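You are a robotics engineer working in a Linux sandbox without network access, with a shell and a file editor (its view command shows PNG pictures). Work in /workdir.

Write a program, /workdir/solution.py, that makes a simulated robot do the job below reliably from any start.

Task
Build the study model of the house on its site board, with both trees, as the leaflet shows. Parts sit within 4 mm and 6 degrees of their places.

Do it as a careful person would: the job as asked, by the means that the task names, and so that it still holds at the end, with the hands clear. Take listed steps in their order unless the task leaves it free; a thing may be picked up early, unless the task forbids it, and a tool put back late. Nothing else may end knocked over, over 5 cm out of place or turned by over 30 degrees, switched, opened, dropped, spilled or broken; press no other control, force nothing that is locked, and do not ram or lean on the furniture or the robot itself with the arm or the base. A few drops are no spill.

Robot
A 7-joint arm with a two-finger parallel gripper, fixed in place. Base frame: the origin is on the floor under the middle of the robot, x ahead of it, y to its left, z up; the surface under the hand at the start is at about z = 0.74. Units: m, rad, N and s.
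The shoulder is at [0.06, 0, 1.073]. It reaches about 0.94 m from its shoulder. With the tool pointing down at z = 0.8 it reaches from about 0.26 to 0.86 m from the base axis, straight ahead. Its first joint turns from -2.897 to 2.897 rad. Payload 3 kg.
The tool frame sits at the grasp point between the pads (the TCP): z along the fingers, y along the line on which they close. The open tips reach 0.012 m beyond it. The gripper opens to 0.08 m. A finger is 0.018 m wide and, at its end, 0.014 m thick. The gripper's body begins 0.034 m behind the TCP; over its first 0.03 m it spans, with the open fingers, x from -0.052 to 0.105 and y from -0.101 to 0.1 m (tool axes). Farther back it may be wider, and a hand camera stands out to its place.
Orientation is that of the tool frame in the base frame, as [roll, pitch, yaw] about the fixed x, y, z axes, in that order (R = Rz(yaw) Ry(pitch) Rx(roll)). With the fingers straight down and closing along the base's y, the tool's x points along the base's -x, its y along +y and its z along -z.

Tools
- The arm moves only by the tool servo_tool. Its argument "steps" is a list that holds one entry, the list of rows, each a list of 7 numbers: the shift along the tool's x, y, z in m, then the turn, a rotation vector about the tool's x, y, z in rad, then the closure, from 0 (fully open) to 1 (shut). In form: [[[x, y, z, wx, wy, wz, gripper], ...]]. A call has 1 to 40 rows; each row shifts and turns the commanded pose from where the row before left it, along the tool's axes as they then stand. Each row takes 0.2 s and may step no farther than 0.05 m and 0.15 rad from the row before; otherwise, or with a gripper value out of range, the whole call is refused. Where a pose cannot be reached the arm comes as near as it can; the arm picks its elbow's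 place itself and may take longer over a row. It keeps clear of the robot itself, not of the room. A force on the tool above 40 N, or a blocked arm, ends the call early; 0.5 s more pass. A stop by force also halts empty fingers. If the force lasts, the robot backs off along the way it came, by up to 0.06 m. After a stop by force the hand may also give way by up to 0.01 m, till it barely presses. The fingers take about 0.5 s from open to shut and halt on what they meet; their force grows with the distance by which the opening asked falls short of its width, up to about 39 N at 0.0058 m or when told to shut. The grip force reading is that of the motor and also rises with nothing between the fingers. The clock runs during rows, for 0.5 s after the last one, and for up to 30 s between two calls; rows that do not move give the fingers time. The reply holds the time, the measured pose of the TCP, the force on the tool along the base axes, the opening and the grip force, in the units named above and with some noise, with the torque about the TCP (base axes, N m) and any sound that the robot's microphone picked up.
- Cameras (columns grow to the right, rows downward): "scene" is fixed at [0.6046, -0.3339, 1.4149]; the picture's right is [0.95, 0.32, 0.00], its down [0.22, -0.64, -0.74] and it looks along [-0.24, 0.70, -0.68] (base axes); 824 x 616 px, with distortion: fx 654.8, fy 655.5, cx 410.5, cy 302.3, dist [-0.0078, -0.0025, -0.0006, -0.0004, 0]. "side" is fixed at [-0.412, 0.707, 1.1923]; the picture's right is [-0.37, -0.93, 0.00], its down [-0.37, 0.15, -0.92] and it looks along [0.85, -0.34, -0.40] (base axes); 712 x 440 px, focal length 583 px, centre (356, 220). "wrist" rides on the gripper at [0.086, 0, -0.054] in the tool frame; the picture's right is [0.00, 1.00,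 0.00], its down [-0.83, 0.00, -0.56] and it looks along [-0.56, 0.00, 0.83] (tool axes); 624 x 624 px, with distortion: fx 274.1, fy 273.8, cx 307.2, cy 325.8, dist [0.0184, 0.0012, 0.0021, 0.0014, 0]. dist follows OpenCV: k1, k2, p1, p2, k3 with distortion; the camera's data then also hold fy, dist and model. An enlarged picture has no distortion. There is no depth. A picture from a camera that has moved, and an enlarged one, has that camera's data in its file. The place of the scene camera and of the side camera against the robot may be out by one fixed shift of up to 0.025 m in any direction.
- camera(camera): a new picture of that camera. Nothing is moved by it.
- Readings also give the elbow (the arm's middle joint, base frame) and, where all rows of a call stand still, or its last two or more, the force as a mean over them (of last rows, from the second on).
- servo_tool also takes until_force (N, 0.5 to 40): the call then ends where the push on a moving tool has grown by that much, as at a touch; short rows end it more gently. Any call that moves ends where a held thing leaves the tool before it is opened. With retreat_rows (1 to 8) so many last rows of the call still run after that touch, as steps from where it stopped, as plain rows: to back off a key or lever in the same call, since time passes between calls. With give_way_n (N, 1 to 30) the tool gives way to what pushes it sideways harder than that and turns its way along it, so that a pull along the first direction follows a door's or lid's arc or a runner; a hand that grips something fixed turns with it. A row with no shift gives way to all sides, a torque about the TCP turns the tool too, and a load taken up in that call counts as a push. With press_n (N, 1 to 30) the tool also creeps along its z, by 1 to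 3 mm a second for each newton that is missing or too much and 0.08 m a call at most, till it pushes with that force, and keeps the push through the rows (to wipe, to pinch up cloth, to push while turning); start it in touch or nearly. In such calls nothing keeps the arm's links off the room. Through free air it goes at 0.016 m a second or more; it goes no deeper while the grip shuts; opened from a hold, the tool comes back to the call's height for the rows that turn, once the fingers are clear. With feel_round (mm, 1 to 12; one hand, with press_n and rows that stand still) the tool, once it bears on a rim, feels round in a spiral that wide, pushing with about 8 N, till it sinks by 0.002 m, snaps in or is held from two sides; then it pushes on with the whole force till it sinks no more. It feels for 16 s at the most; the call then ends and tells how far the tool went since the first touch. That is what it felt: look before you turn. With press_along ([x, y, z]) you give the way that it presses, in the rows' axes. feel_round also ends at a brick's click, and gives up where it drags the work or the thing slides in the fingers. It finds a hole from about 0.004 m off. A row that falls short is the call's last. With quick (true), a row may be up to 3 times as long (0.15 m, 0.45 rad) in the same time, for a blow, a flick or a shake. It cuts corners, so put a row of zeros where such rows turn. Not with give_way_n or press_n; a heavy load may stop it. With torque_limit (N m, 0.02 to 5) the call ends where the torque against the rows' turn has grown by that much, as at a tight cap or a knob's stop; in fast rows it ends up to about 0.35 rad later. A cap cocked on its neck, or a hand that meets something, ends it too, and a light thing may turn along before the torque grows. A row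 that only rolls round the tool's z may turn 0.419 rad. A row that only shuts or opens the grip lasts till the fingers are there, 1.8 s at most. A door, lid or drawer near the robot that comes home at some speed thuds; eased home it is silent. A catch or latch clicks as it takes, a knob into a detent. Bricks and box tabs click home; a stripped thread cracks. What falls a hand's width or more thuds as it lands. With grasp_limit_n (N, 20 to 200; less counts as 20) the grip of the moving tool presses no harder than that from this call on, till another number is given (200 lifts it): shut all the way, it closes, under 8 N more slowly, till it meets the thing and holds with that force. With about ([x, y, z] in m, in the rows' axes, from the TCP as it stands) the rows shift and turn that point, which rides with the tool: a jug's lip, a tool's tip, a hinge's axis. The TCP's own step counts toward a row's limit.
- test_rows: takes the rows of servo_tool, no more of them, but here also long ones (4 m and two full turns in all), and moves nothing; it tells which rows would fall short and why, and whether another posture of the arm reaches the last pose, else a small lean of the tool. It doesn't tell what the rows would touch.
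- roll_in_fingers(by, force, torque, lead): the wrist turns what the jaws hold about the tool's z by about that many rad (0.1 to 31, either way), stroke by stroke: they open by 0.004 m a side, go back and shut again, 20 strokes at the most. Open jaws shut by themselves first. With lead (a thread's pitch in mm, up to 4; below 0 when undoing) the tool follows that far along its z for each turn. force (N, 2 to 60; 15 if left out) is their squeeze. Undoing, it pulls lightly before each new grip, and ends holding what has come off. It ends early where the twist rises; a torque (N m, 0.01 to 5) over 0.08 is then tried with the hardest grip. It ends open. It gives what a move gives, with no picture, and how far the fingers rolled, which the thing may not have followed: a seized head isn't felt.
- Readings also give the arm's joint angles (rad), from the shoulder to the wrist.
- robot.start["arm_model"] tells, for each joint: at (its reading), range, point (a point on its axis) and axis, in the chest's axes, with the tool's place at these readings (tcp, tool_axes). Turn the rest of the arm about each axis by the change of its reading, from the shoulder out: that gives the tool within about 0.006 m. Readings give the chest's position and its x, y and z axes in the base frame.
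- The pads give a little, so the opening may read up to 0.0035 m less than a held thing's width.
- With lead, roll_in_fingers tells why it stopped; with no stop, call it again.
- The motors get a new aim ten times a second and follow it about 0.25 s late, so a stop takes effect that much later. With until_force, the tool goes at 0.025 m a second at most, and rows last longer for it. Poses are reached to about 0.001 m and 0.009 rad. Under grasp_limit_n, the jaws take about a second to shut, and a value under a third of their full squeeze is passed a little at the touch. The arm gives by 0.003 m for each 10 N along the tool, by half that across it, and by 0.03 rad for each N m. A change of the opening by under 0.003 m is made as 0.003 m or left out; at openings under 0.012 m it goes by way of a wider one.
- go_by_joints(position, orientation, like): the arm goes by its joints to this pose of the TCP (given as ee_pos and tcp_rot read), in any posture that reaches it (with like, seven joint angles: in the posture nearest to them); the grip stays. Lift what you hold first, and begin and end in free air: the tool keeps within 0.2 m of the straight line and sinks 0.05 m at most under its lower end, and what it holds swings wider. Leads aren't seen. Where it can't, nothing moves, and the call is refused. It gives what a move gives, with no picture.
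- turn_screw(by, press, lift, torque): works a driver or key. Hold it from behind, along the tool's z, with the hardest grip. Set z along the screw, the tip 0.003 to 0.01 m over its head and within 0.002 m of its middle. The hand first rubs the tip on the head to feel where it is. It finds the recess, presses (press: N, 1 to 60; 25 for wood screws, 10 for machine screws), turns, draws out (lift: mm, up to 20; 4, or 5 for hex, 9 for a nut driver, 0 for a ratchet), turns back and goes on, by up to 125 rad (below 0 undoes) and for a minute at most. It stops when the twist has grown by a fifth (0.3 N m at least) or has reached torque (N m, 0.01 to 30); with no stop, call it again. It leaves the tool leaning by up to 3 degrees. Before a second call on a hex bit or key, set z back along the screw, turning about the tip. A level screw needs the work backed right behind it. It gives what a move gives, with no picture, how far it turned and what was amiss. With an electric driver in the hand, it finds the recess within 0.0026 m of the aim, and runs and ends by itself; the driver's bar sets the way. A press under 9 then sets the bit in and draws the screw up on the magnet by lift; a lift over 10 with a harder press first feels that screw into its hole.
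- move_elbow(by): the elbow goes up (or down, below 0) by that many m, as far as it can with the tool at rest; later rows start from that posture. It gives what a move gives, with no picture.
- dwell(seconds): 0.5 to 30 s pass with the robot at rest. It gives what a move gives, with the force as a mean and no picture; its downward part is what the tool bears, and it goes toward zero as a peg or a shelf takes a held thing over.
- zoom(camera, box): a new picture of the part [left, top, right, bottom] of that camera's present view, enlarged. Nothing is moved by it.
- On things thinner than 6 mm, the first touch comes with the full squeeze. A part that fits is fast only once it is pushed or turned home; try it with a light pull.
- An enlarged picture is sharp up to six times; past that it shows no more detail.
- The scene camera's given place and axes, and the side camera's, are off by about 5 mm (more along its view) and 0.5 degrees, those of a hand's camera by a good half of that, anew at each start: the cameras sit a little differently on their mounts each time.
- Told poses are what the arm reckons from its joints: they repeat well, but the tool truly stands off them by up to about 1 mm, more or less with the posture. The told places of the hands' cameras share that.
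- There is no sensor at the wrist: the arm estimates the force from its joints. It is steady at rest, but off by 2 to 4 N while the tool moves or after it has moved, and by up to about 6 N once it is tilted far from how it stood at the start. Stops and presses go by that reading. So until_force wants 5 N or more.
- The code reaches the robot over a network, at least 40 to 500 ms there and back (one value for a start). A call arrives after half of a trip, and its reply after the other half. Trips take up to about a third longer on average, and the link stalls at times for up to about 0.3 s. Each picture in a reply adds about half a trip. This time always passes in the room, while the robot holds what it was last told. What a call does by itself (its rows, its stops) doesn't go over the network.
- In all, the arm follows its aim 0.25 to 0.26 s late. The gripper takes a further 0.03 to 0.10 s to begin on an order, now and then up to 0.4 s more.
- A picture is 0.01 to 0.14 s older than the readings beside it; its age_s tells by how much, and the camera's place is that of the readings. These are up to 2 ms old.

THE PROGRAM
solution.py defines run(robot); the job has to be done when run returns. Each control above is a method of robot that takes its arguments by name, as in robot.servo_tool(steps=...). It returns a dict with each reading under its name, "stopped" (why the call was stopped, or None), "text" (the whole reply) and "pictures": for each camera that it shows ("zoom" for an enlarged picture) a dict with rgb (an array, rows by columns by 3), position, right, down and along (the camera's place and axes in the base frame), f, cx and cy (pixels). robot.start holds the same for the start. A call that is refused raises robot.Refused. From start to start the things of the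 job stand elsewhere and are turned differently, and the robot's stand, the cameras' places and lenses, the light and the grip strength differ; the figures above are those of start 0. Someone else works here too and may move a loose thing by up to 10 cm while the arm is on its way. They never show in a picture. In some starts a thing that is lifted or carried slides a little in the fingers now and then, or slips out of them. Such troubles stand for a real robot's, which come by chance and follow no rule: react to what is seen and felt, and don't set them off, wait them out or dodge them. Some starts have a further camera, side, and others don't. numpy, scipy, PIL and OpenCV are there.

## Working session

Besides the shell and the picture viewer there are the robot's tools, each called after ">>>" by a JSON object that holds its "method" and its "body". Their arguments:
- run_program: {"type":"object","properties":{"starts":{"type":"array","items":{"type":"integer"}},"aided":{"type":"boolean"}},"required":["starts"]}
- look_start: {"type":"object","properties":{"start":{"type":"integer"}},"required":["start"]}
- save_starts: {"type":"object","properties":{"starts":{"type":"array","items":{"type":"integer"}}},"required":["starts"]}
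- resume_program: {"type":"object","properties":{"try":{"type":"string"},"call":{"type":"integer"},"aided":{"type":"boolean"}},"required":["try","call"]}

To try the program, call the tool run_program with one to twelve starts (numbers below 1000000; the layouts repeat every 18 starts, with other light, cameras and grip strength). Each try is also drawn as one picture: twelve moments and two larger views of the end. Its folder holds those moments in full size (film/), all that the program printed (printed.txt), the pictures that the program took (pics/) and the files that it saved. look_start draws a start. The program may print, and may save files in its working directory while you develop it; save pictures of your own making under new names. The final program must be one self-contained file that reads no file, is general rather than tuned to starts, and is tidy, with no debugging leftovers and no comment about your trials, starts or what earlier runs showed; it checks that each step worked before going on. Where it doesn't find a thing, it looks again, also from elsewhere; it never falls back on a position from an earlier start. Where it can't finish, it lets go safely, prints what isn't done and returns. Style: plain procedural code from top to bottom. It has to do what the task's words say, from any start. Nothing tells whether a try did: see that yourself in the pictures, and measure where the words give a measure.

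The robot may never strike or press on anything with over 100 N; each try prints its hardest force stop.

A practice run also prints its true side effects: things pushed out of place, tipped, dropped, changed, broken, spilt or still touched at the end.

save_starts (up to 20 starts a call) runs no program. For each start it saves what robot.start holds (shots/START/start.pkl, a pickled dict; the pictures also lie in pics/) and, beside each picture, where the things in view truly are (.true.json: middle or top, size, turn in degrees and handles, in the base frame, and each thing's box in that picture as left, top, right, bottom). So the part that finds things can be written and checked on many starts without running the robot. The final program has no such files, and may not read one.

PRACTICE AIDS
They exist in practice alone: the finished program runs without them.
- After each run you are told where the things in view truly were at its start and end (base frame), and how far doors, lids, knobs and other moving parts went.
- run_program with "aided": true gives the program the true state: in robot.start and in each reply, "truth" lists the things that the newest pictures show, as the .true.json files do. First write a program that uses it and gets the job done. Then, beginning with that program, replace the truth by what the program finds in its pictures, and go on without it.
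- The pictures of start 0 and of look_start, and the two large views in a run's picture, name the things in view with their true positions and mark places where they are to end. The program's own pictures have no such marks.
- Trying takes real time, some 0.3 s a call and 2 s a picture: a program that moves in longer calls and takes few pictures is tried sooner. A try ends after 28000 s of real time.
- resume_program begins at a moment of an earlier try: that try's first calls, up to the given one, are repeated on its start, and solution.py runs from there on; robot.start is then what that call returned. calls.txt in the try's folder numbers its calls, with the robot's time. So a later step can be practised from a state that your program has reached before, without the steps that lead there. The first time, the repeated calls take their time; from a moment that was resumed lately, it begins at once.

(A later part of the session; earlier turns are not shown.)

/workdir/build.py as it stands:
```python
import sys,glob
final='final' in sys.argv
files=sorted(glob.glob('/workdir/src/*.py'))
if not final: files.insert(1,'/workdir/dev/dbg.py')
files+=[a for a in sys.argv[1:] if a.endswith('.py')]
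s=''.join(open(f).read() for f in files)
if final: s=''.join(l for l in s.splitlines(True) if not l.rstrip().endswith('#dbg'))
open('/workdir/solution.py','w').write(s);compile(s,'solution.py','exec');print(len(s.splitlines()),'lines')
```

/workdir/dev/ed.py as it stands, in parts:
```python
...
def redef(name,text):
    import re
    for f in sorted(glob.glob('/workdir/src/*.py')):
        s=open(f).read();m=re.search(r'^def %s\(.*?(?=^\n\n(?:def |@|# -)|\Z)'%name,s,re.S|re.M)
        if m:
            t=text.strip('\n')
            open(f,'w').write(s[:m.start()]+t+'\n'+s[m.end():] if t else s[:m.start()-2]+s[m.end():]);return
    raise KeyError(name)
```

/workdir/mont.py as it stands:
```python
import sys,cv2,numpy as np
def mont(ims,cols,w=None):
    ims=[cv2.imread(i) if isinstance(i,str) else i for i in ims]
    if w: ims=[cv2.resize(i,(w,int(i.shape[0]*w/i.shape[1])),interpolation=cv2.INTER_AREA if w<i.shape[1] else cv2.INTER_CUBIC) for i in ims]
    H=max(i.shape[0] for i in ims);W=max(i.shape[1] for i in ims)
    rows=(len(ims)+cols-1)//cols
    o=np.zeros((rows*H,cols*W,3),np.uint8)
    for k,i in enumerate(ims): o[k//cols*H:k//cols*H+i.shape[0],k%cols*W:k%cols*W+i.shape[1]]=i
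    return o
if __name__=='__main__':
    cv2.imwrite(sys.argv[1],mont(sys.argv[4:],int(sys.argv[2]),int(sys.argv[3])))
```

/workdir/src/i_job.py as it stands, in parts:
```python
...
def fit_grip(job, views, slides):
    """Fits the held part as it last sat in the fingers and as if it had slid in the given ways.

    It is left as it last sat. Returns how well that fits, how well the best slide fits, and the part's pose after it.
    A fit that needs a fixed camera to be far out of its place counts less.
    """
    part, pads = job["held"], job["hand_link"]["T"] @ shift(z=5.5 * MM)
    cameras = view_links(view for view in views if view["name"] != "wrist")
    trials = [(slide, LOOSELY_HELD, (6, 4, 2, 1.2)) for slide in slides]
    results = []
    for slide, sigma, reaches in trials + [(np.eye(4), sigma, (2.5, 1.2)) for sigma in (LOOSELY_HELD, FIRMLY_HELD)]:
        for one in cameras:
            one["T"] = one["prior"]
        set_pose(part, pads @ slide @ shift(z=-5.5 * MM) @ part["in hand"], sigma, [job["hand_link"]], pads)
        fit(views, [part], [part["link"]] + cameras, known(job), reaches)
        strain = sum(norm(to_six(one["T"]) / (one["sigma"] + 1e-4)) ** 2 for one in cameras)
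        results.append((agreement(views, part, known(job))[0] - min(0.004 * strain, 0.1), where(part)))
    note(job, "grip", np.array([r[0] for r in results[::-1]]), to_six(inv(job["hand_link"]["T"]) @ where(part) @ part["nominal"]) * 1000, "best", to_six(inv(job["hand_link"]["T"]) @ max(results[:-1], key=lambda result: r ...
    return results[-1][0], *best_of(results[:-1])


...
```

```bash
cd /workdir && sed -i 's/    trials = \[(slide, LOOSELY_HELD/    guesses = [(slide, LOOSELY_HELD/; s/for slide, sigma, reaches in trials + /for slide, sigma, reaches in guesses + /' src/i_job.py src/h_hold.py && python3 - <<'E'
s=open('/workdir/build.py').read()
s=s.replace("open('/workdir/solution.py','w')","import re\ns=re.sub(r'\\n{2,}(# -{20})', r'\\n\\n\\n\\1', s)\ns=re.sub(r'\\n{4,}', '\\n\\n\\n', s)\nopen('/workdir/solution.py','w')")
open('/workdir/build.py','w').write(s)
E
python3 build.py final && awk 'length>120' solution.py; grep -n "trials\|guesses + \[(np" solution.py; python3 - <<'E'
import re,ast,builtins
s=open('/workdir/solution.py').read()
print('triple blank', len(re.findall(r'\n\n\n\n',s)))
t=ast.parse(s)
defs=[n.name for n in t.body if isinstance(n,ast.FunctionDef)]+[x.id for n in t.body if isinstance(n,ast.Assign) for x in n.targets if isinstance(x,ast.Name)]
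loads=[n.id for n in ast.walk(t) if isinstance(n,ast.Name) and isinstance(n.ctx,ast.Load)]
print('unused',[d for d in defs if d not in loads])
stores={n.id for n in ast.walk(t) if isinstance(n,ast.Name) and isinstance(n.ctx,ast.Store)}|{a.arg for n in ast.walk(t) if isinstance(n,ast.arguments) for a in n.args+[x for x in (n.vararg,n.kwarg) if x]}|{n.name for n in ast.walk(t) if isinstance(n,ast.FunctionDef)}
print('undefined',sorted({l for l in loads if l not in stores and not hasattr(builtins,l)}))
E
cp solution.py solution_final_a.py; md5sum solution.py; cat ends.py; cat offs.py
```

```text
2003 lines
1630:    for slide, sigma, reaches in guesses + [(np.eye(4), sigma, (2.5, 1.2)) for sigma in (LOOSELY_HELD, FIRMLY_HELD)]:
triple blank 0
unused []
undefined ['ConvexHull', 'KDTree', 'Rotation', 'cv2', 'functools', 'inv', 'itertools', 'norm', 'np']
3d8f1e15fe49a70431cf05fff1cc2f03  solution.py
import sys,glob,json,os
fs=[]
for d in sorted(glob.glob(f'runs/{sys.argv[1]}*'),key=lambda d:int(d.split('start')[1])):
    P=sorted(glob.glob(d+'/pics/*zoom.png'),key=lambda p:int(os.path.basename(p).split('_')[0]))
    sc=json.load(open(d+'/pics/000_scene.json'))['position']
    f=[p for p in P[-3:] if json.load(open(p[:-3]+'json'))['position']==sc]
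    print(d,os.path.basename(P[-1]),len(f),end='; ');fs+=f[-1:] or P[-1:]
os.system('python3 mont.py /tmp/o.png 4 480 '+' '.join(fs))
import glob,re,sys,numpy as np
for d in sorted(sum((glob.glob(f'runs/{p}*') for p in sys.argv[1:]),[])):
    L={};nb={}
    for l in open(d+'/log.txt'):
        m=re.search(r'confirm (\d+) .*\[(.*)\]',l)
        if m: L[int(m[1])]=np.array(m[2].split(),float)
        m=re.search(r'=== step (\d+)',l)
        if m: st=int(m[1])
        if ' gauge ' in l: nb[st]=nb.get(st,0)+1
    if 14 in L: print(d[5:].ljust(13),' '.join('%5.1f,%4.1f'%tuple(L[k][:2]) for k in (3,4,8,9,10,11,12,14)),' gauges',nb.get(12),nb.get(13))
```

>>> {"method": "run_program", "body": {"starts": [330,331,332,333,334,335,336,337,338,339,340,341], "aided": false}}

```text
start 330: the program ran to its end; ended at 1184 s after 873 calls; force stops 1, the hardest at 40 N; side effects: none; picture: runs/053_start330/film.png
truly, at the start (base frame, m): site board middle [0.456, 0.287, 0.749], turned -52.0 degrees; window wall middle [0.316, 0.574, 0.778], turned -74.0 degrees; red wall middle [0.237, 0.595, 0.778], turned -74.0 degrees; blue wall middle [0.194, 0.494, 0.778], turned -74.0 degrees; model column middle [0.635, 0.163, 0.782], turned -46.0 degrees; model column middle [0.669, 0.128, 0.782], turned -46.0 degrees; model column middle [0.674, 0.202, 0.782], turned -46.0 degrees; model column middle [0.709, 0.166, 0.782], turned -46.0 degrees; model staircase middle [0.77, 0.007, 0.778], turned -53.0 degrees; long floor slab middle [0.634, 0.011, 0.746], turned -41.0 degrees; terrace slab middle [0.112, 0.399, 0.746], turned -54.0 degrees; notched wall middle [0.261, 0.514, 0.772], turned -74.0 degrees; notched wall middle [0.17, 0.575, 0.772],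 turned -74.0 degrees; roof beam middle [0.258, 0.242, 0.748], turned -26.0 degrees; roof beam middle [0.401, 0.129, 0.748], turned -46.0 degrees; roof slab middle [0.569, -0.05, 0.757], turned -53.0 degrees
truly, at the end (base frame, m): site board middle [0.457, 0.287, 0.749], turned -52.0 degrees; window wall middle [0.482, 0.353, 0.78], turned -52.0 degrees; red wall middle [0.428, 0.391, 0.78], turned -142.0 degrees; blue wall middle [0.493, 0.263, 0.78], turned -52.0 degrees; model column middle [0.449, 0.339, 0.784], turned -52.0 degrees; model column middle [0.416, 0.222, 0.784], turned 38.0 degrees; model column middle [0.535, 0.278, 0.784], turned 38.0 degrees; model column middle [0.436, 0.197, 0.784], turned 128.0 degrees; model staircase middle [0.412, 0.279, 0.786], turned -52.0 degrees; long floor slab middle [0.478, 0.329, 0.818], turned -52.0 degrees; terrace slab middle [0.455, 0.232, 0.818], turned -52.0 degrees; notched wall middle [0.437, 0.381, 0.843], turned 38.0 degrees; notched wall middle [0.506, 0.294, 0.843], turned -142.0 degrees; roof beam middle [0.46, 0.328, 0.868], turned -52.0 degrees; roof beam middle [0.484, 0.347, 0.868], turned -52.0 degrees; roof slab middle [0.471, 0.338, 0.882], turned -52.0 degrees

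start 331: the program ran to its end; ended at 1347 s after 1028 calls; force stops 0; side effects: none; picture: runs/053_start331/film.png
truly, at the start (base frame, m): site board middle [0.489, 0.3, 0.749], turned 30.0 degrees; window wall middle [0.357, 0.542, 0.778], turned -63.0 degrees; red wall middle [0.276, 0.548, 0.778], turned -63.0 degrees; blue wall middle [0.252, 0.441, 0.778], turned -63.0 degrees; model column middle [0.649, 0.174, 0.782], turned -47.0 degrees; model column middle [0.683, 0.137, 0.782], turned -47.0 degrees; model column middle [0.689, 0.211, 0.782], turned -47.0 degrees; model column middle [0.723, 0.175, 0.782], turned -47.0 degrees; model staircase middle [0.907, 0.191, 0.778], turned 124.0 degrees; long floor slab middle [0.611, 0.081, 0.746], turned -61.0 degrees; terrace slab middle [0.119, 0.409, 0.746], turned -50.0 degrees; notched wall middle [0.314, 0.473, 0.772], turned -63.0 degrees; notched wall middle [0.214, 0.516, 0.772], turned -63.0 degrees; roof beam middle [0.207, 0.332, 0.748], turned 168.0 degrees; roof beam middle [0.385, 0.094, 0.748], turned -41.0 degrees; roof slab middle [0.543, -0.031, 0.757], turned -47.0 degrees
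truly, at the end (base frame, m): site board middle [0.489, 0.3, 0.749], turned 30.0 degrees; window wall middle [0.428, 0.334, 0.78], turned 30.0 degrees; red wall middle [0.381, 0.287, 0.78], turned -60.0 degrees; blue wall middle [0.519, 0.333, 0.78], turned 31.0 degrees; model column middle [0.437, 0.3, 0.784], turned 30.0 degrees; model column middle [0.548, 0.25, 0.784], turned -150.0 degrees; model column middle [0.509, 0.377, 0.784], turned -60.0 degrees; model column middle [0.575, 0.267, 0.784], turned -150.0 degrees; model staircase middle [0.49, 0.255, 0.786], turned 30.0 degrees; long floor slab middle [0.451, 0.327, 0.818], turned 30.0 degrees; terrace slab middle [0.543, 0.29, 0.818], turned 31.0 degrees; notched wall middle [0.395, 0.295, 0.843], turned -60.0 degrees; notched wall middle [0.49, 0.35, 0.843], turned -60.0 degrees; roof beam middle [0.435, 0.336, 0.868], turned 30.0 degrees; roof beam middle [0.45, 0.309, 0.868], turned 30.0 degrees; roof slab middle [0.443, 0.323, 0.882], turned -150.0 degrees

start 332: the program ran to its end; ended at 1528 s after 1073 calls; force stops 0; side effects: none; picture: runs/053_start332/film.png
truly, at the start (base frame, m): site board middle [0.385, 0.493, 0.749], turned -136.0 degrees; window wall middle [0.268, 0.727, 0.778], turned -44.0 degrees; red wall middle [0.19, 0.705, 0.778], turned -44.0 degrees; blue wall middle [0.202, 0.596, 0.778], turned -44.0 degrees; model column middle [0.557, 0.275, 0.782], turned -38.0 degrees; model column middle [0.597, 0.245, 0.782], turned -38.0 degrees; model column middle [0.591, 0.319, 0.782], turned -38.0 degrees; model column middle [0.63, 0.288, 0.782], turned -38.0 degrees; model staircase middle [0.435, 0.312, 0.778], turned -124.0 degrees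; long floor slab middle [0.534, 0.179, 0.746], turned -42.0 degrees; terrace slab middle [0.127, 0.552, 0.746], turned 40.0 degrees; notched wall middle [0.251, 0.647, 0.772], turned -44.0 degrees; notched wall middle [0.142, 0.654, 0.772], turned -44.0 degrees; roof beam middle [0.3, 0.226, 0.748], turned -58.0 degrees; roof beam middle [0.321, 0.294, 0.748], turned -30.0 degrees; roof slab middle [0.549, 0.049, 0.757], turned -41.0 degrees
truly, at the end (base frame, m): site board middle [0.385, 0.493, 0.749], turned -136.0 degrees; window wall middle [0.453, 0.475, 0.78], turned -136.0 degrees; red wall middle [0.486, 0.533, 0.78], turned -46.0 degrees; blue wall middle [0.365, 0.454, 0.78], turned -136.0 degrees; model column middle [0.436, 0.506, 0.784], turned 134.0 degrees; model column middle [0.316, 0.526, 0.784], turned 134.0 degrees; model column middle [0.385, 0.414, 0.784], turned 134.0 degrees; model column middle [0.294, 0.504, 0.784], turned 45.0 degrees; model staircase middle [0.372, 0.536, 0.786], turned -136.0 degrees; long floor slab middle [0.43, 0.477, 0.818], turned -136.0 degrees; terrace slab middle [0.33, 0.489, 0.818], turned -135.0 degrees; notched wall middle [0.397, 0.447, 0.843], turned -46.0 degrees; notched wall middle [0.477, 0.523, 0.843], turned -46.0 degrees; roof beam middle [0.448, 0.474, 0.868], turned 44.0 degrees; roof beam middle [0.427, 0.496, 0.868], turned -136.0 degrees; roof slab middle [0.438, 0.484, 0.882], turned 43.0 degrees

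start 333: the program ran to its end; ended at 917 s after 849 calls; force stops 0; side effects: none; picture: runs/053_start333/film.png
truly, at the start (base frame, m): site board middle [0.374, 0.443, 0.749], turned 136.0 degrees; window wall middle [0.266, 0.74, 0.778], turned -67.0 degrees; red wall middle [0.186, 0.752, 0.778], turned -67.0 degrees; blue wall middle [0.154, 0.647, 0.778], turned -67.0 degrees; model column middle [0.564, 0.271, 0.782], turned -54.0 degrees; model column middle [0.593, 0.231, 0.782], turned -54.0 degrees; model column middle [0.608, 0.304, 0.782], turned -54.0 degrees; model column middle [0.638, 0.263, 0.782], turned -54.0 degrees; model staircase middle [0.783, 0.26, 0.778], turned 53.0 degrees; long floor slab middle [0.552, 0.17, 0.746], turned -48.0 degrees; terrace slab middle [0.049, 0.61, 0.746], turned 43.0 degrees; notched wall middle [0.218, 0.674, 0.772], turned -67.0 degrees; notched wall middle [0.121, 0.724, 0.772], turned -67.0 degrees; roof beam middle [0.204, 0.359, 0.748], turned -55.0 degrees; roof beam middle [0.354, 0.233, 0.748], turned 141.0 degrees; roof slab middle [0.48, 0.098, 0.757], turned -67.0 degrees
truly, at the end (base frame, m): site board middle [0.374, 0.443, 0.749], turned 136.0 degrees; window wall middle [0.359, 0.375, 0.78], turned -43.0 degrees; red wall middle [0.417, 0.343, 0.78], turned 46.0 degrees; blue wall middle [0.334, 0.462, 0.78], turned -43.0 degrees; model column middle [0.388, 0.393, 0.784], turned 136.0 degrees; model column middle [0.405, 0.513, 0.784], turned 46.0 degrees; model column middle [0.382, 0.535, 0.784], turned -43.0 degrees; model column middle [0.294, 0.441, 0.784], turned 47.0 degrees; model staircase middle [0.416, 0.458, 0.786], turned 137.0 degrees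; long floor slab middle [0.359, 0.399, 0.818], turned 136.0 degrees; terrace slab middle [0.368, 0.498, 0.818], turned 136.0 degrees; notched wall middle [0.406, 0.355, 0.843], turned -134.0 degrees; notched wall middle [0.326, 0.43, 0.843], turned -134.0 degrees; roof beam middle [0.356, 0.382, 0.868], turned -44.0 degrees; roof beam middle [0.377, 0.403, 0.868], turned -44.0 degrees; roof slab middle [0.366, 0.392, 0.882], turned -44.0 degrees

start 334: the program ran to its end; ended at 1192 s after 961 calls; force stops 0; side effects: none; picture: runs/053_start334/film.png
truly, at the start (base frame, m): site board middle [0.452, 0.407, 0.749], turned 55.0 degrees; window wall middle [0.38, 0.66, 0.778], turned -52.0 degrees; red wall middle [0.299, 0.649, 0.778], turned -52.0 degrees; blue wall middle [0.296, 0.54, 0.778], turned -52.0 degrees; model column middle [0.576, 0.287, 0.782], turned -61.0 degrees; model column middle [0.6, 0.243, 0.782], turned -61.0 degrees; model column middle [0.624, 0.314, 0.782], turned -61.0 degrees; model column middle [0.648, 0.27, 0.782], turned -61.0 degrees; model staircase middle [0.846, 0.124, 0.778], turned 24.0 degrees; long floor slab middle [0.707, 0.027, 0.746], turned -136.0 degrees; terrace slab middle [0.064, 0.533, 0.746], turned 94.0 degrees; notched wall middle [0.351, 0.583, 0.772], turned -52.0 degrees; notched wall middle [0.244, 0.606, 0.772], turned -52.0 degrees; roof beam middle [0.254, 0.323, 0.748], turned -26.0 degrees; roof beam middle [0.405, 0.153, 0.748], turned -42.0 degrees; roof slab middle [0.562, 0.148, 0.757], turned 120.0 degrees
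truly, at the end (base frame, m): site board middle [0.452, 0.407, 0.749], turned 55.0 degrees; window wall middle [0.382, 0.412, 0.78], turned 55.0 degrees; red wall middle [0.361, 0.349, 0.78], turned -35.0 degrees; blue wall middle [0.465, 0.45, 0.78], turned -125.0 degrees; model column middle [0.405, 0.386, 0.784], turned -125.0 degrees; model column middle [0.526, 0.388, 0.784], turned 54.0 degrees; model column middle [0.438, 0.486, 0.784], turned -125.0 degrees; model column middle [0.545, 0.414, 0.784], turned 55.0 degrees; model staircase middle [0.473, 0.367, 0.786], turned 55.0 degrees; long floor slab middle [0.406, 0.416, 0.818], turned 55.0 degrees; terrace slab middle [0.506, 0.422, 0.818], turned 54.0 degrees; notched wall middle [0.369, 0.363, 0.843], turned 145.0 degrees; notched wall middle [0.432, 0.453, 0.843], turned -35.0 degrees; roof beam middle [0.389, 0.417, 0.868], turned -125.0 degrees; roof beam middle [0.413, 0.4, 0.868], turned -125.0 degrees; roof slab middle [0.401, 0.409, 0.882], turned -125.0 degrees

start 335: the program ran to its end; ended at 1460 s after 1041 calls; force stops 0; side effects: none; picture: runs/053_start335/film.png
truly, at the start (base frame, m): site board middle [0.477, 0.46, 0.749], turned 140.0 degrees; window wall middle [0.388, 0.76, 0.778], turned -45.0 degrees; red wall middle [0.308, 0.74, 0.778], turned -45.0 degrees; blue wall middle [0.318, 0.632, 0.778], turned -45.0 degrees; model column middle [0.646, 0.297, 0.782], turned -43.0 degrees; model column middle [0.683, 0.262, 0.782], turned -43.0 degrees; model column middle [0.684, 0.337, 0.782], turned -43.0 degrees; model column middle [0.72, 0.303, 0.782], turned -43.0 degrees; model staircase middle [0.827, 0.198, 0.778], turned -168.0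 degrees; long floor slab middle [0.647, 0.142, 0.746], turned -39.0 degrees; terrace slab middle [0.197, 0.6, 0.746], turned 175.0 degrees; notched wall middle [0.367, 0.681, 0.772], turned -45.0 degrees; notched wall middle [0.259, 0.691, 0.772], turned -45.0 degrees; roof beam middle [0.253, 0.422, 0.748], turned -83.0 degrees; roof beam middle [0.466, 0.239, 0.748], turned -73.0 degrees; roof slab middle [0.58, 0.065, 0.757], turned 122.0 degrees
truly, at the end (base frame, m): site board middle [0.477, 0.46, 0.749], turned 140.0 degrees; window wall middle [0.466, 0.391, 0.78], turned 140.0 degrees; red wall middle [0.527, 0.363, 0.78], turned -130.0 degrees; blue wall middle [0.436, 0.477, 0.78], turned 140.0 degrees; model column middle [0.495, 0.411, 0.784], turned 50.0 degrees; model column middle [0.504, 0.532, 0.784], turned -40.0 degrees; model column middle [0.398, 0.453, 0.784], turned 50.0 degrees; model column middle [0.479, 0.552, 0.784], turned -40.0 degrees; model staircase middle [0.518, 0.477, 0.786], turned 140.0 degrees; long floor slab middle [0.465, 0.415, 0.818], turned 140.0 degrees; terrace slab middle [0.468, 0.515, 0.818], turned 140.0 degrees; notched wall middle [0.515, 0.373, 0.843], turned -130.0 degrees; notched wall middle [0.431, 0.444, 0.843], turned 50.0 degrees; roof beam middle [0.483, 0.42, 0.868], turned -40.0 degrees; roof beam middle [0.463, 0.397, 0.868], turned -41.0 degrees; roof slab middle [0.473, 0.409, 0.882], turned -41.0 degrees

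start 336: the program ran to its end; ended at 3208 s after 1782 calls; force stops 0; side effects: none; picture: runs/053_start336/film.png
truly, at the start (base frame, m): site board middle [0.527, 0.357, 0.749], turned -45.0 degrees; window wall middle [0.426, 0.607, 0.778], turned -56.0 degrees; red wall middle [0.345, 0.603, 0.778], turned -56.0 degrees; blue wall middle [0.333, 0.495, 0.778], turned -56.0 degrees; model column middle [0.686, 0.219, 0.782], turned -45.0 degrees; model column middle [0.721, 0.184, 0.782], turned -45.0 degrees; model column middle [0.725, 0.258, 0.782], turned -45.0 degrees; model column middle [0.76, 0.223, 0.782], turned -45.0 degrees; model staircase middle [0.788, 0.135, 0.778], turned 25.0 degrees; long floor slab middle [0.696, 0.086, 0.746], turned 130.0 degrees; terrace slab middle [0.191, 0.474, 0.746], turned 71.0 degrees; notched wall middle [0.391, 0.533, 0.772], turned -56.0 degrees; notched wall middle [0.286, 0.564, 0.772], turned -56.0 degrees; roof beam middle [0.375, 0.274, 0.748], turned 165.0 degrees; roof beam middle [0.502, 0.162, 0.748], turned 107.0 degrees; roof slab middle [0.641, 0.01, 0.757], turned -44.0 degrees
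truly, at the end (base frame, m): site board middle [0.527, 0.357, 0.749], turned -45.0 degrees; window wall middle [0.544, 0.426, 0.78], turned -45.0 degrees; red wall middle [0.486, 0.458, 0.78], turned -135.0 degrees; blue wall middle [0.566, 0.337, 0.78], turned -45.0 degrees; model column middle [0.514, 0.407, 0.784], turned -45.0 degrees; model column middle [0.606, 0.358, 0.784], turned 45.0 degrees; model column middle [0.517, 0.266, 0.784], turned 45.0 degrees; model column middle [0.495, 0.288, 0.784], turned 46.0 degrees; model staircase middle [0.484, 0.344, 0.786], turned -45.0 degrees; long floor slab middle [0.543, 0.401, 0.818], turned -45.0 degrees; terrace slab middle [0.531, 0.303, 0.818], turned -45.0 degrees; notched wall middle [0.497, 0.447, 0.843], turned 46.0 degrees; notched wall middle [0.575, 0.37, 0.843], turned -135.0 degrees; roof beam middle [0.547, 0.419, 0.868], turned -45.0 degrees; roof beam middle [0.526, 0.397, 0.868], turned -45.0 degrees; roof slab middle [0.536, 0.408, 0.882], turned -44.0 degrees
Gave up: the hand finds no hold on the tree. Not done: tree.

start 337: the program ran to its end; ended at 952 s after 891 calls; force stops 0; side effects: none; picture: runs/053_start337/film.png
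truly, at the start (base frame, m): site board middle [0.383, 0.428, 0.749], turned 135.0 degrees; window wall middle [0.262, 0.697, 0.778], turned -42.0 degrees; red wall middle [0.183, 0.673, 0.778], turned -42.0 degrees; blue wall middle [0.199, 0.565, 0.778], turned -42.0 degrees; model column middle [0.537, 0.236, 0.782], turned -45.0 degrees; model column middle [0.572, 0.201, 0.782], turned -45.0 degrees; model column middle [0.576, 0.275, 0.782], turned -45.0 degrees; model column middle [0.611, 0.24, 0.782], turned -45.0 degrees; model staircase middle [0.652, 0.135, 0.778], turned -147.0 degrees; long floor slab middle [0.532, 0.088, 0.746], turned 128.0 degrees; terrace slab middle [0.06, 0.419, 0.746], turned -125.0 degrees; notched wall middle [0.246, 0.617, 0.772], turned -42.0 degrees; notched wall middle [0.137, 0.621, 0.772], turned -42.0 degrees; roof beam middle [0.226, 0.286, 0.748], turned -2.0 degrees; roof beam middle [0.389, 0.19, 0.748], turned -81.0 degrees; roof slab middle [0.479, 0.02, 0.757], turned -47.0 degrees
truly, at the end (base frame, m): site board middle [0.383, 0.429, 0.749], turned 135.0 degrees; window wall middle [0.366, 0.361, 0.78], turned -45.0 degrees; red wall middle [0.424, 0.328, 0.78], turned -135.0 degrees; blue wall middle [0.345, 0.449, 0.78], turned -45.0 degrees; model column middle [0.397, 0.378, 0.784], turned 135.0 degrees; model column middle [0.417, 0.498, 0.784], turned -46.0 degrees; model column middle [0.304, 0.429, 0.784], turned -45.0 degrees; model column middle [0.394, 0.521, 0.784], turned 135.0 degrees; model staircase middle [0.427, 0.442, 0.786], turned 135.0 degrees; long floor slab middle [0.368, 0.385, 0.818], turned 135.0 degrees; terrace slab middle [0.38, 0.485, 0.818], turned 135.0 degrees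; notched wall middle [0.414, 0.339, 0.843], turned -135.0 degrees; notched wall middle [0.337, 0.417, 0.843], turned -135.0 degrees; roof beam middle [0.365, 0.367, 0.868], turned -45.0 degrees; roof beam middle [0.386, 0.389, 0.868], turned -46.0 degrees; roof slab middle [0.376, 0.378, 0.882], turned -46.0 degrees

start 338: the program ran to its end; ended at 1456 s after 1263 calls; force stops 0; side effects: none; picture: runs/053_start338/film.png
truly, at the start (base frame, m): site board middle [0.456, 0.357, 0.749], turned -45.0 degrees; window wall middle [0.274, 0.678, 0.778], turned -31.0 degrees; red wall middle [0.202, 0.64, 0.778], turned -31.0 degrees; blue wall middle [0.238, 0.536, 0.778], turned -31.0 degrees; model column middle [0.696, 0.254, 0.782], turned -27.0 degrees; model column middle [0.741, 0.231, 0.782], turned -27.0 degrees; model column middle [0.721, 0.303, 0.782], turned -27.0 degrees; model column middle [0.766, 0.28, 0.782], turned -27.0 degrees; model staircase middle [0.86, 0.226, 0.778], turned 150.0 degrees; long floor slab middle [0.651, 0.141, 0.746], turned -38.0 degrees; terrace slab middle [0.078, 0.513, 0.746], turned -135.0 degrees; notched wall middle [0.274, 0.597, 0.772], turned -31.0 degrees; notched wall middle [0.166, 0.579, 0.772], turned -31.0 degrees; roof beam middle [0.295, 0.301, 0.748], turned 122.0 degrees; roof beam middle [0.416, 0.155, 0.748], turned -24.0 degrees; roof slab middle [0.558, 0.037, 0.757], turned -46.0 degrees
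truly, at the end (base frame, m): site board middle [0.456, 0.357, 0.749], turned -45.0 degrees; window wall middle [0.473, 0.425, 0.78], turned -45.0 degrees; red wall middle [0.416, 0.458, 0.78], turned -135.0 degrees; blue wall middle [0.496, 0.337, 0.78], turned -45.0 degrees; model column middle [0.443, 0.408, 0.784], turned -45.0 degrees; model column middle [0.424, 0.288, 0.784], turned 45.0 degrees; model column middle [0.536, 0.357, 0.784], turned 45.0 degrees; model column middle [0.446, 0.266, 0.784], turned 135.0 degrees; model staircase middle [0.413, 0.344, 0.786], turned -45.0 degrees; long floor slab middle [0.473, 0.402, 0.818], turned -45.0 degrees; terrace slab middle [0.46, 0.302, 0.818], turned -45.0 degrees; notched wall middle [0.427, 0.448, 0.843], turned -135.0 degrees; notched wall middle [0.504, 0.369, 0.843], turned -135.0 degrees; roof beam middle [0.455, 0.398, 0.868], turned -46.0 degrees; roof beam middle [0.477, 0.42, 0.868], turned 134.0 degrees; roof slab middle [0.466, 0.409, 0.882], turned 134.0 degrees

start 339: the program ran to its end; ended at 1123 s after 1134 calls; force stops 0; side effects: none; picture: runs/053_start339/film.png
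truly, at the start (base frame, m): site board middle [0.254, 0.545, 0.749], turned -38.0 degrees; window wall middle [0.161, 0.83, 0.778], turned -45.0 degrees; red wall middle [0.082, 0.809, 0.778], turned -45.0 degrees; blue wall middle [0.092, 0.701, 0.778], turned -45.0 degrees; model column middle [0.408, 0.38, 0.782], turned -47.0 degrees; model column middle [0.442, 0.344, 0.782], turned -47.0 degrees; model column middle [0.448, 0.418, 0.782], turned -47.0 degrees; model column middle [0.483, 0.381, 0.782], turned -47.0 degrees; model staircase middle [0.565, 0.218, 0.778], turned 123.0 degrees; long floor slab middle [0.434, 0.24, 0.746], turned -50.0 degrees; terrace slab middle [-0.094, 0.708, 0.746], turned -110.0 degrees; notched wall middle [0.142, 0.75, 0.772], turned -45.0 degrees; notched wall middle [0.033, 0.76, 0.772], turned -45.0 degrees; roof beam middle [0.118, 0.434, 0.748], turned -44.0 degrees; roof beam middle [0.253, 0.28, 0.748], turned 99.0 degrees; roof slab middle [0.375, 0.128, 0.757], turned -25.0 degrees
truly, at the end (base frame, m): site board middle [0.254, 0.545, 0.749], turned -38.0 degrees; window wall middle [0.264, 0.615, 0.78], turned -38.0 degrees; red wall middle [0.202, 0.64, 0.78], turned 51.0 degrees; blue wall middle [0.296, 0.53, 0.78], turned -38.0 degrees; model column middle [0.235, 0.594, 0.784], turned 142.0 degrees; model column middle [0.23, 0.473, 0.784], turned -129.0 degrees; model column middle [0.333, 0.554, 0.784], turned -128.0 degrees; model column middle [0.255, 0.453, 0.784], turned -38.0 degrees; model staircase middle [0.213, 0.527, 0.786], turned -38.0 degrees; long floor slab middle [0.265, 0.59, 0.818], turned -38.0 degrees; terrace slab middle [0.266, 0.491, 0.818], turned -39.0 degrees; notched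 wall middle [0.214, 0.631, 0.843], turned -129.0 degrees; notched wall middle [0.3, 0.562, 0.843], turned -129.0 degrees; roof beam middle [0.247, 0.585, 0.868], turned -39.0 degrees; roof beam middle [0.266, 0.608, 0.868], turned 141.0 degrees; roof slab middle [0.257, 0.596, 0.882], turned 142.0 degrees

start 340: the program ran to its end; ended at 1142 s after 1054 calls; force stops 0; side effects: none; picture: runs/053_start340/film.png
truly, at the start (base frame, m): site board middle [0.423, 0.386, 0.749], turned -44.0 degrees; window wall middle [0.296, 0.661, 0.778], turned -58.0 degrees; red wall middle [0.214, 0.66, 0.778], turned -58.0 degrees; blue wall middle [0.199, 0.552, 0.778], turned -58.0 degrees; model column middle [0.587, 0.261, 0.782], turned -59.0 degrees; model column middle [0.612, 0.218, 0.782], turned -59.0 degrees; model column middle [0.634, 0.289, 0.782], turned -59.0 degrees; model column middle [0.659, 0.246, 0.782], turned -59.0 degrees; model staircase middle [0.721, -0.018, 0.778], turned 39.0 degrees; long floor slab middle [0.625, 0.083, 0.746], turned -45.0 degrees; terrace slab middle [0.088, 0.505, 0.746], turned -142.0 degrees; notched wall middle [0.259, 0.589, 0.772], turned -58.0 degrees; notched wall middle [0.155, 0.623, 0.772], turned -58.0 degrees; roof beam middle [0.275, 0.356, 0.748], turned -51.0 degrees; roof beam middle [0.391, 0.203, 0.748], turned -21.0 degrees; roof slab middle [0.59, -0.04, 0.757], turned -43.0 degrees
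truly, at the end (base frame, m): site board middle [0.423, 0.386, 0.749], turned -44.0 degrees; window wall middle [0.44, 0.455, 0.78], turned -44.0 degrees; red wall middle [0.382, 0.486, 0.78], turned 46.0 degrees; blue wall middle [0.463, 0.367, 0.78], turned -44.0 degrees; model column middle [0.409, 0.436, 0.784], turned -44.0 degrees; model column middle [0.391, 0.316, 0.784], turned 46.0 degrees; model column middle [0.502, 0.387, 0.784], turned 46.0 degrees; model column middle [0.414, 0.294, 0.784], turned 136.0 degrees; model staircase middle [0.381, 0.372, 0.786], turned -44.0 degrees; long floor slab middle [0.438, 0.43, 0.818], turned -44.0 degrees; terrace slab middle [0.428, 0.332, 0.818], turned -44.0 degrees; notched wall middle [0.392, 0.476, 0.843], turned 46.0 degrees; notched wall middle [0.471, 0.399, 0.843], turned -134.0 degrees; roof beam middle [0.442, 0.448, 0.868], turned -44.0 degrees; roof beam middle [0.421, 0.427, 0.868], turned 136.0 degrees; roof slab middle [0.432, 0.437, 0.882], turned 136.0 degrees

start 341: the program ran to its end; ended at 1413 s after 1313 calls; force stops 0; side effects: none; picture: runs/053_start341/film.png
truly, at the start (base frame, m): site board middle [0.532, -0.097, 0.749], turned -88.0 degrees; window wall middle [0.603, 0.189, 0.778], turned -97.0 degrees; red wall middle [0.539, 0.239, 0.778], turned -97.0 degrees; blue wall middle [0.459, 0.165, 0.778], turned -97.0 degrees; model column middle [0.488, -0.329, 0.782], turned -90.0 degrees; model column middle [0.488, -0.379, 0.782], turned -90.0 degrees; model column middle [0.543, -0.329, 0.782], turned -90.0 degrees; model column middle [0.543, -0.379, 0.782], turned -90.0 degrees; model staircase middle [0.579, -0.492, 0.778], turned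 -78.0 degrees; long floor slab middle [0.398, -0.398, 0.746], turned -87.0 degrees; terrace slab middle [0.345, 0.272, 0.746], turned -8.0 degrees; notched wall middle [0.529, 0.156, 0.772], turned -97.0 degrees; notched wall middle [0.469, 0.248, 0.772], turned -97.0 degrees; roof beam middle [0.379, -0.062, 0.748], turned -67.0 degrees; roof beam middle [0.3, -0.05, 0.748], turned -80.0 degrees; roof slab middle [0.314, -0.428, 0.757], turned -90.0 degrees
truly, at the end (base frame, m): site board middle [0.533, -0.097, 0.749], turned -88.0 degrees; window wall middle [0.592, -0.059, 0.78], turned -88.0 degrees; red wall middle [0.571, 0.004, 0.78], turned -178.0 degrees; blue wall middle [0.548, -0.139, 0.78], turned -88.0 degrees; model column middle [0.557, -0.052, 0.784], turned -88.0 degrees; model column middle [0.463, -0.158, 0.784], turned -178.0 degrees; model column middle [0.591, -0.152, 0.784], turned 2.0 degrees; model column middle [0.462, -0.126, 0.784], turned 2.0 degrees; model staircase middle [0.492, -0.078, 0.786], turned -88.0 degrees; long floor slab middle [0.575, -0.076, 0.818], turned -88.0 degrees; terrace slab middle [0.499, -0.141, 0.818], turned -88.0 degrees; notched wall middle [0.573, -0.011, 0.843], turned -178.0 degrees; notched wall middle [0.576, -0.121, 0.843], turned -178.0 degrees; roof beam middle [0.56, -0.067, 0.868], turned -88.0 degrees; roof beam middle [0.59, -0.066, 0.868], turned -88.0 degrees; roof slab middle [0.575, -0.066, 0.882], turned -88.0 degrees
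```

```bash
cd /workdir && R=$(ls runs | sort | tail -1 | cut -c1-3) && echo $R && python3 ends.py $R; echo; for d in runs/${R}*; do echo $d $(wc -c < $d/printed.txt) $(wc -l < $d/calls.txt); done
```

```text
053
runs/053_start330 927_zoom.png 1; runs/053_start331 1084_zoom.png 1; runs/053_start332 1131_zoom.png 1; runs/053_start333 898_zoom.png 1; runs/053_start334 1015_zoom.png 1; runs/053_start335 1098_zoom.png 1; runs/053_start336 1854_zoom.png 1; runs/053_start337 941_zoom.png 1; runs/053_start338 1320_zoom.png 1; runs/053_start339 1186_zoom.png 1; runs/053_start340 1107_zoom.png 1; runs/053_start341 1372_zoom.png 1; 
runs/053_start330 0 873
runs/053_start331 0 1028
runs/053_start332 0 1073
runs/053_start333 0 849
runs/053_start334 0 961
runs/053_start335 0 1041
runs/053_start336 61 1782
runs/053_start337 0 891
runs/053_start338 0 1263
runs/053_start339 0 1134
runs/053_start340 0 1054
runs/053_start341 0 1313
```

View /tmp/o.png

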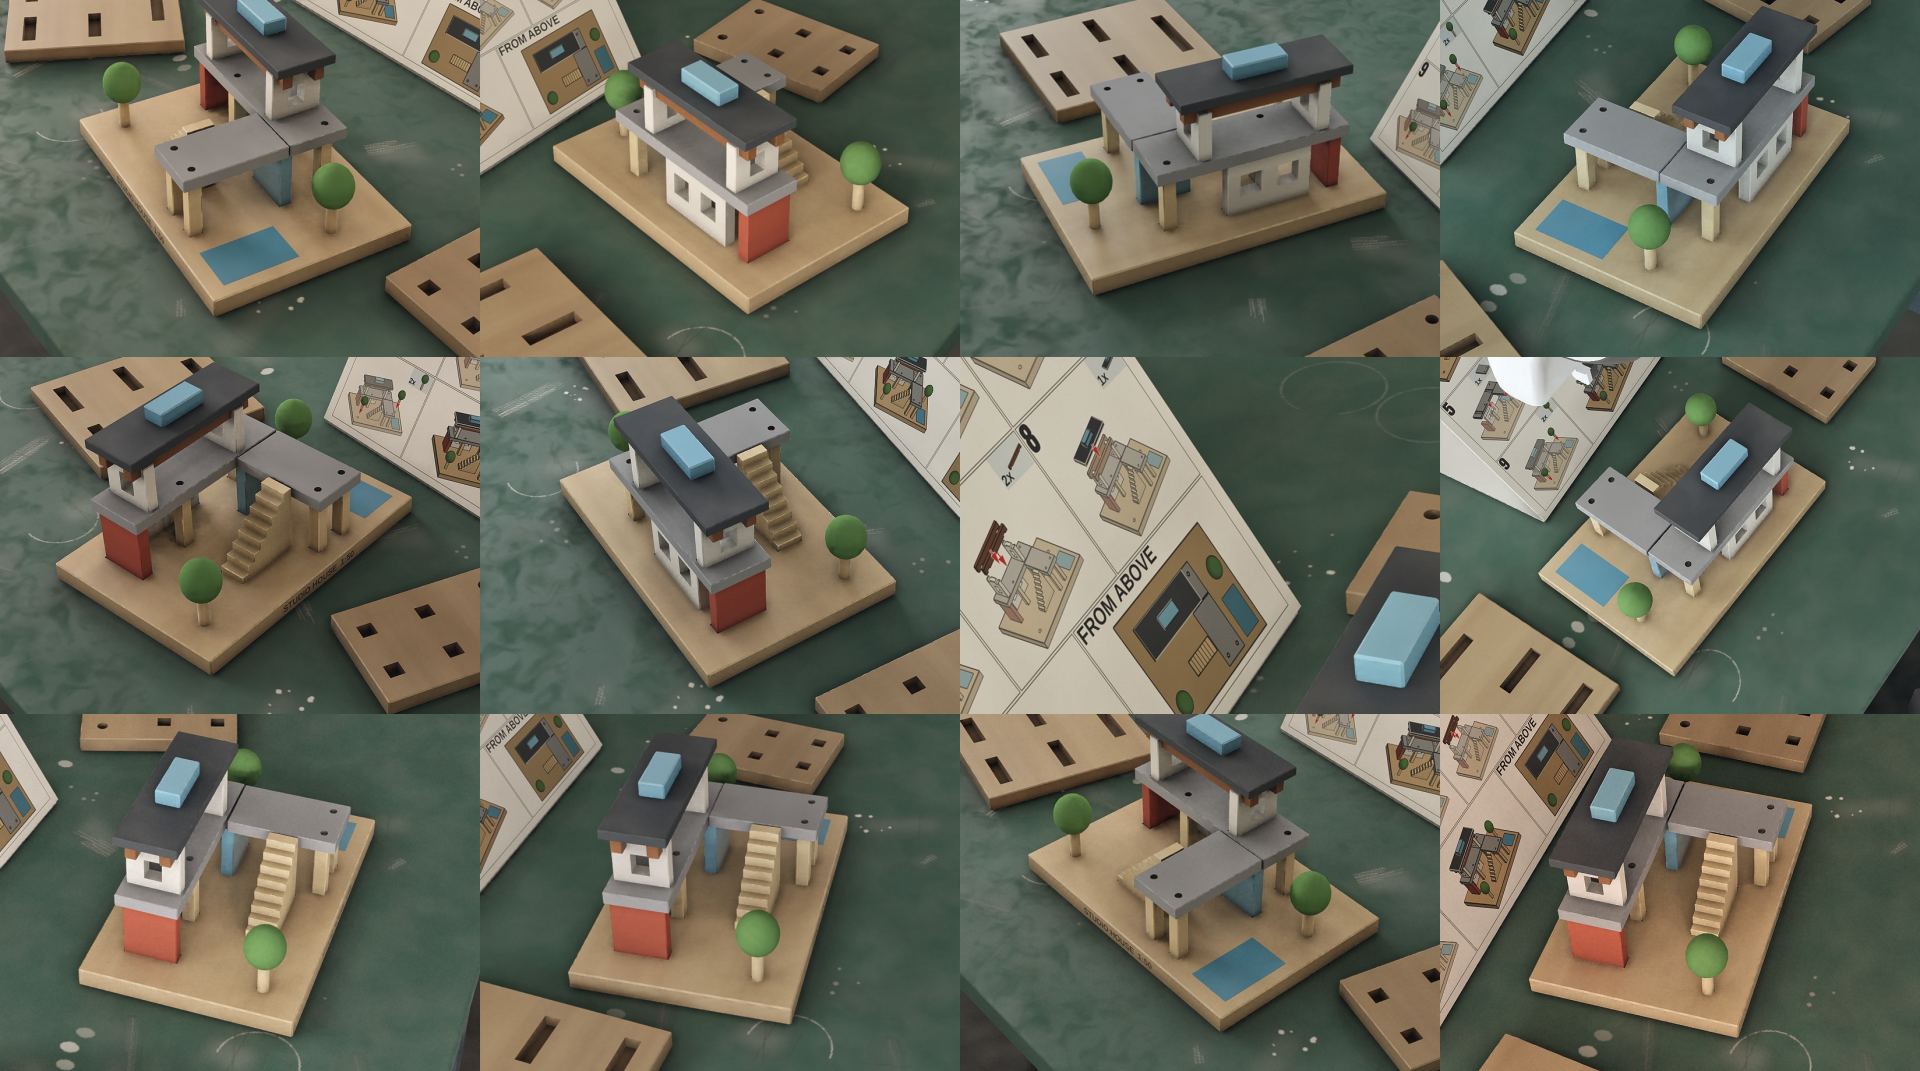

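View /workdir/runs/053_start336/film.png

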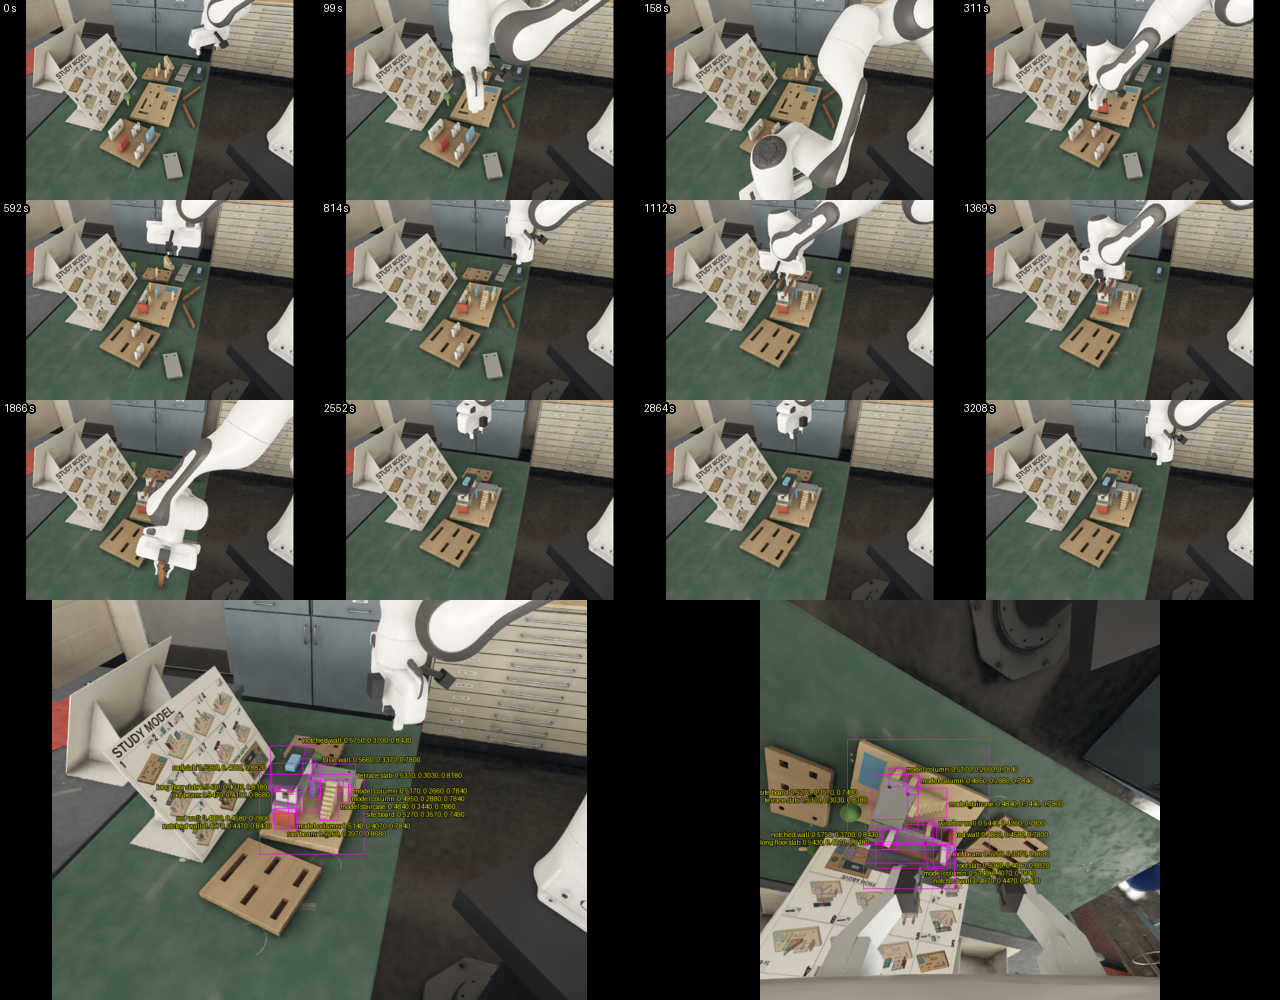

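```bash
cd /workdir && d=runs/053_start336; ls $d $d/film; python3 mont.py /tmp/o.png 3 640 $d/pics/000_scene.png $d/pics/000_wrist.png $(ls $d/pics/*zoom.png | sort -t/ -k4 -n | tail -7); sed -n 1,5p $d/calls.txt | cut -c1-200; cat dev/off.py; cat dev/dbg.py; cat sm
```

```text
runs/053_start336:
calls.txt
film
film.png
pics
printed.txt
solution.py

runs/053_start336/film:
00_0s.png
01_99s.png
02_158s.png
03_311s.png
04_592s.png
05_814s.png
06_1112s.png
07_1369s.png
08_1866s.png
09_2552s.png
10_2864s.png
11_3208s.png
1 0.3 s zoom
2 1.4 s zoom
3 2.3 s test_rows
4 5.5 s servo_tool
5 5.9 s zoom
import sys,glob,json,os;sys.path[:0]=['/workdir']
from mont import mont
_f=sorted(glob.glob('/workdir/src/*.py'));_f.insert(1,'/workdir/dev/dbg.py')
for _x in _f: exec(compile(open(_x).read(),_x,'exec'))
def note(job,*w): print('   ',*[round(float(x),2) if isinstance(x,(float,np.floating)) else x for x in w])
def dump(*a,**k): pass
KN={'site board':'site board','window wall':'window wall','red wall':'red wall','blue wall':'blue wall','model column':'column','model staircase':'staircase','long floor slab':'long slab','terrace slab':'terrace slab','notched wall':'notched wall','roof beam':'beam','roof slab':'roof'}
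def truth(s):
    th={}
    for f in glob.glob(f'/workdir/shots/{s%18}/pics/*.true.json'):
        for t in json.load(open(f))['things']: th[(t['name'],tuple(t['centre']))]=t
    return [(KN[t['name']],shift(*t['centre'][:2],t['foot_top_z'][0])@turn(z=np.radians(t['yaw']))) for t in th.values()]
def load(f):
    job,views,more=pickle.load(open(f,'rb'))
    for v in views: v['image']=cv2.imdecode(v['image'],1).astype('f4')/255
    for t in job["things"]: t.setdefault("score",0.);t.setdefault("hemmed in",None);t.setdefault("stood aside",False)
    job.setdefault("refuted",[]);job.setdefault("in vain",[]);return job,views,more
def draw(view,things,others=None,k=1):
    im=(view['image'][...,::-1]*255).astype('u1').copy()
    if k>1: im=cv2.resize(im,None,fx=k,fy=k,interpolation=cv2.INTER_CUBIC)
    for t in things:
        l=outline(view,t,others or things)
        for q,c in zip(l['pixels'],l['vague']): cv2.circle(im,tuple((((q+.5)*k-.5)*16).round().astype(int)),13,(255,0,0) if c else (0,0,255),-1,cv2.LINE_AA,4)
    return im
class Fake:
    Refused=ValueError
    def __init__(s,n): s.start=pickle.load(open(f'/workdir/shots/{n}/start.pkl','rb'))
    def zoom(s,camera,box): return {'pictures':{'zoom':s.start['pictures'][camera]}}
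    def test_rows(s,steps): return {}


import pickle, time  #dbg
np.set_printoptions(precision=2, suppress=True, linewidth=200)  #dbg
T0 = time.time()  #dbg
def note(job, *words):  #dbg
    with open("log.txt", "a") as f: print("%4.0f %5.1f #%d" % (time.time() - T0, job["reading"]["time_s"], job.get("count", 0)), *[round(float(w), 2) if isinstance(w, (float, np.floating)) else w for w in words], file=f)  #dbg
def pack(view):  #dbg
    return dict(view, image=cv2.imencode(".png", (view["image"] * 255).round().astype(np.uint8))[1])  #dbg
def dump(job, name, views, **more):  #dbg
    with open("%03d_%s.pkl" % (job.get("count", 0), name), "wb") as f: pickle.dump(({k: v for k, v in job.items() if k != "robot"}, [pack(v) for v in views], more), f)  #dbg
def true_slide(job):  #dbg
    tr, part = job.get("truth"), job["held"]  #dbg
    tr = tr.get("things", []) if isinstance(tr, dict) else tr  #dbg
    c = apply(where(part), SHAPES[part["kind"]]["middle"])  #dbg
    near = [t for t in tr or [] if "centre" in t and part["kind"].split()[0] in t["name"] and norm(t["centre"] - c) < 0.03]  #dbg
    return "TRUE %s" % (job["hand"][:3, :3].T @ (near[0]["centre"] - c) * 1000).round(1) if near else ""  #dbg
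SCORES = []  #dbg
#!/bin/bash
python3 t51.py $1 | cut -c1-160
for d in runs/$1_*; do echo "$(basename $d) $(grep -c BLOCKED $d/log.txt)B $(grep -c TAKEN $d/log.txt)T $(grep -c 'SLID' $d/log.txt)S $(grep -c ' confirm' $d/log.txt)C: $(grep -E 'SETBACK|ASIDE|NUDGE|REVIEW' $d/log.txt | sed -E 's/^ *[0-9]+ +[0-9.]+ (#[0-9]+) /\1 /; s/SETBACK the //; s/ out of the fingers//' | cut -c1-50 | head -8 | tr '\n' ';')"; done
```

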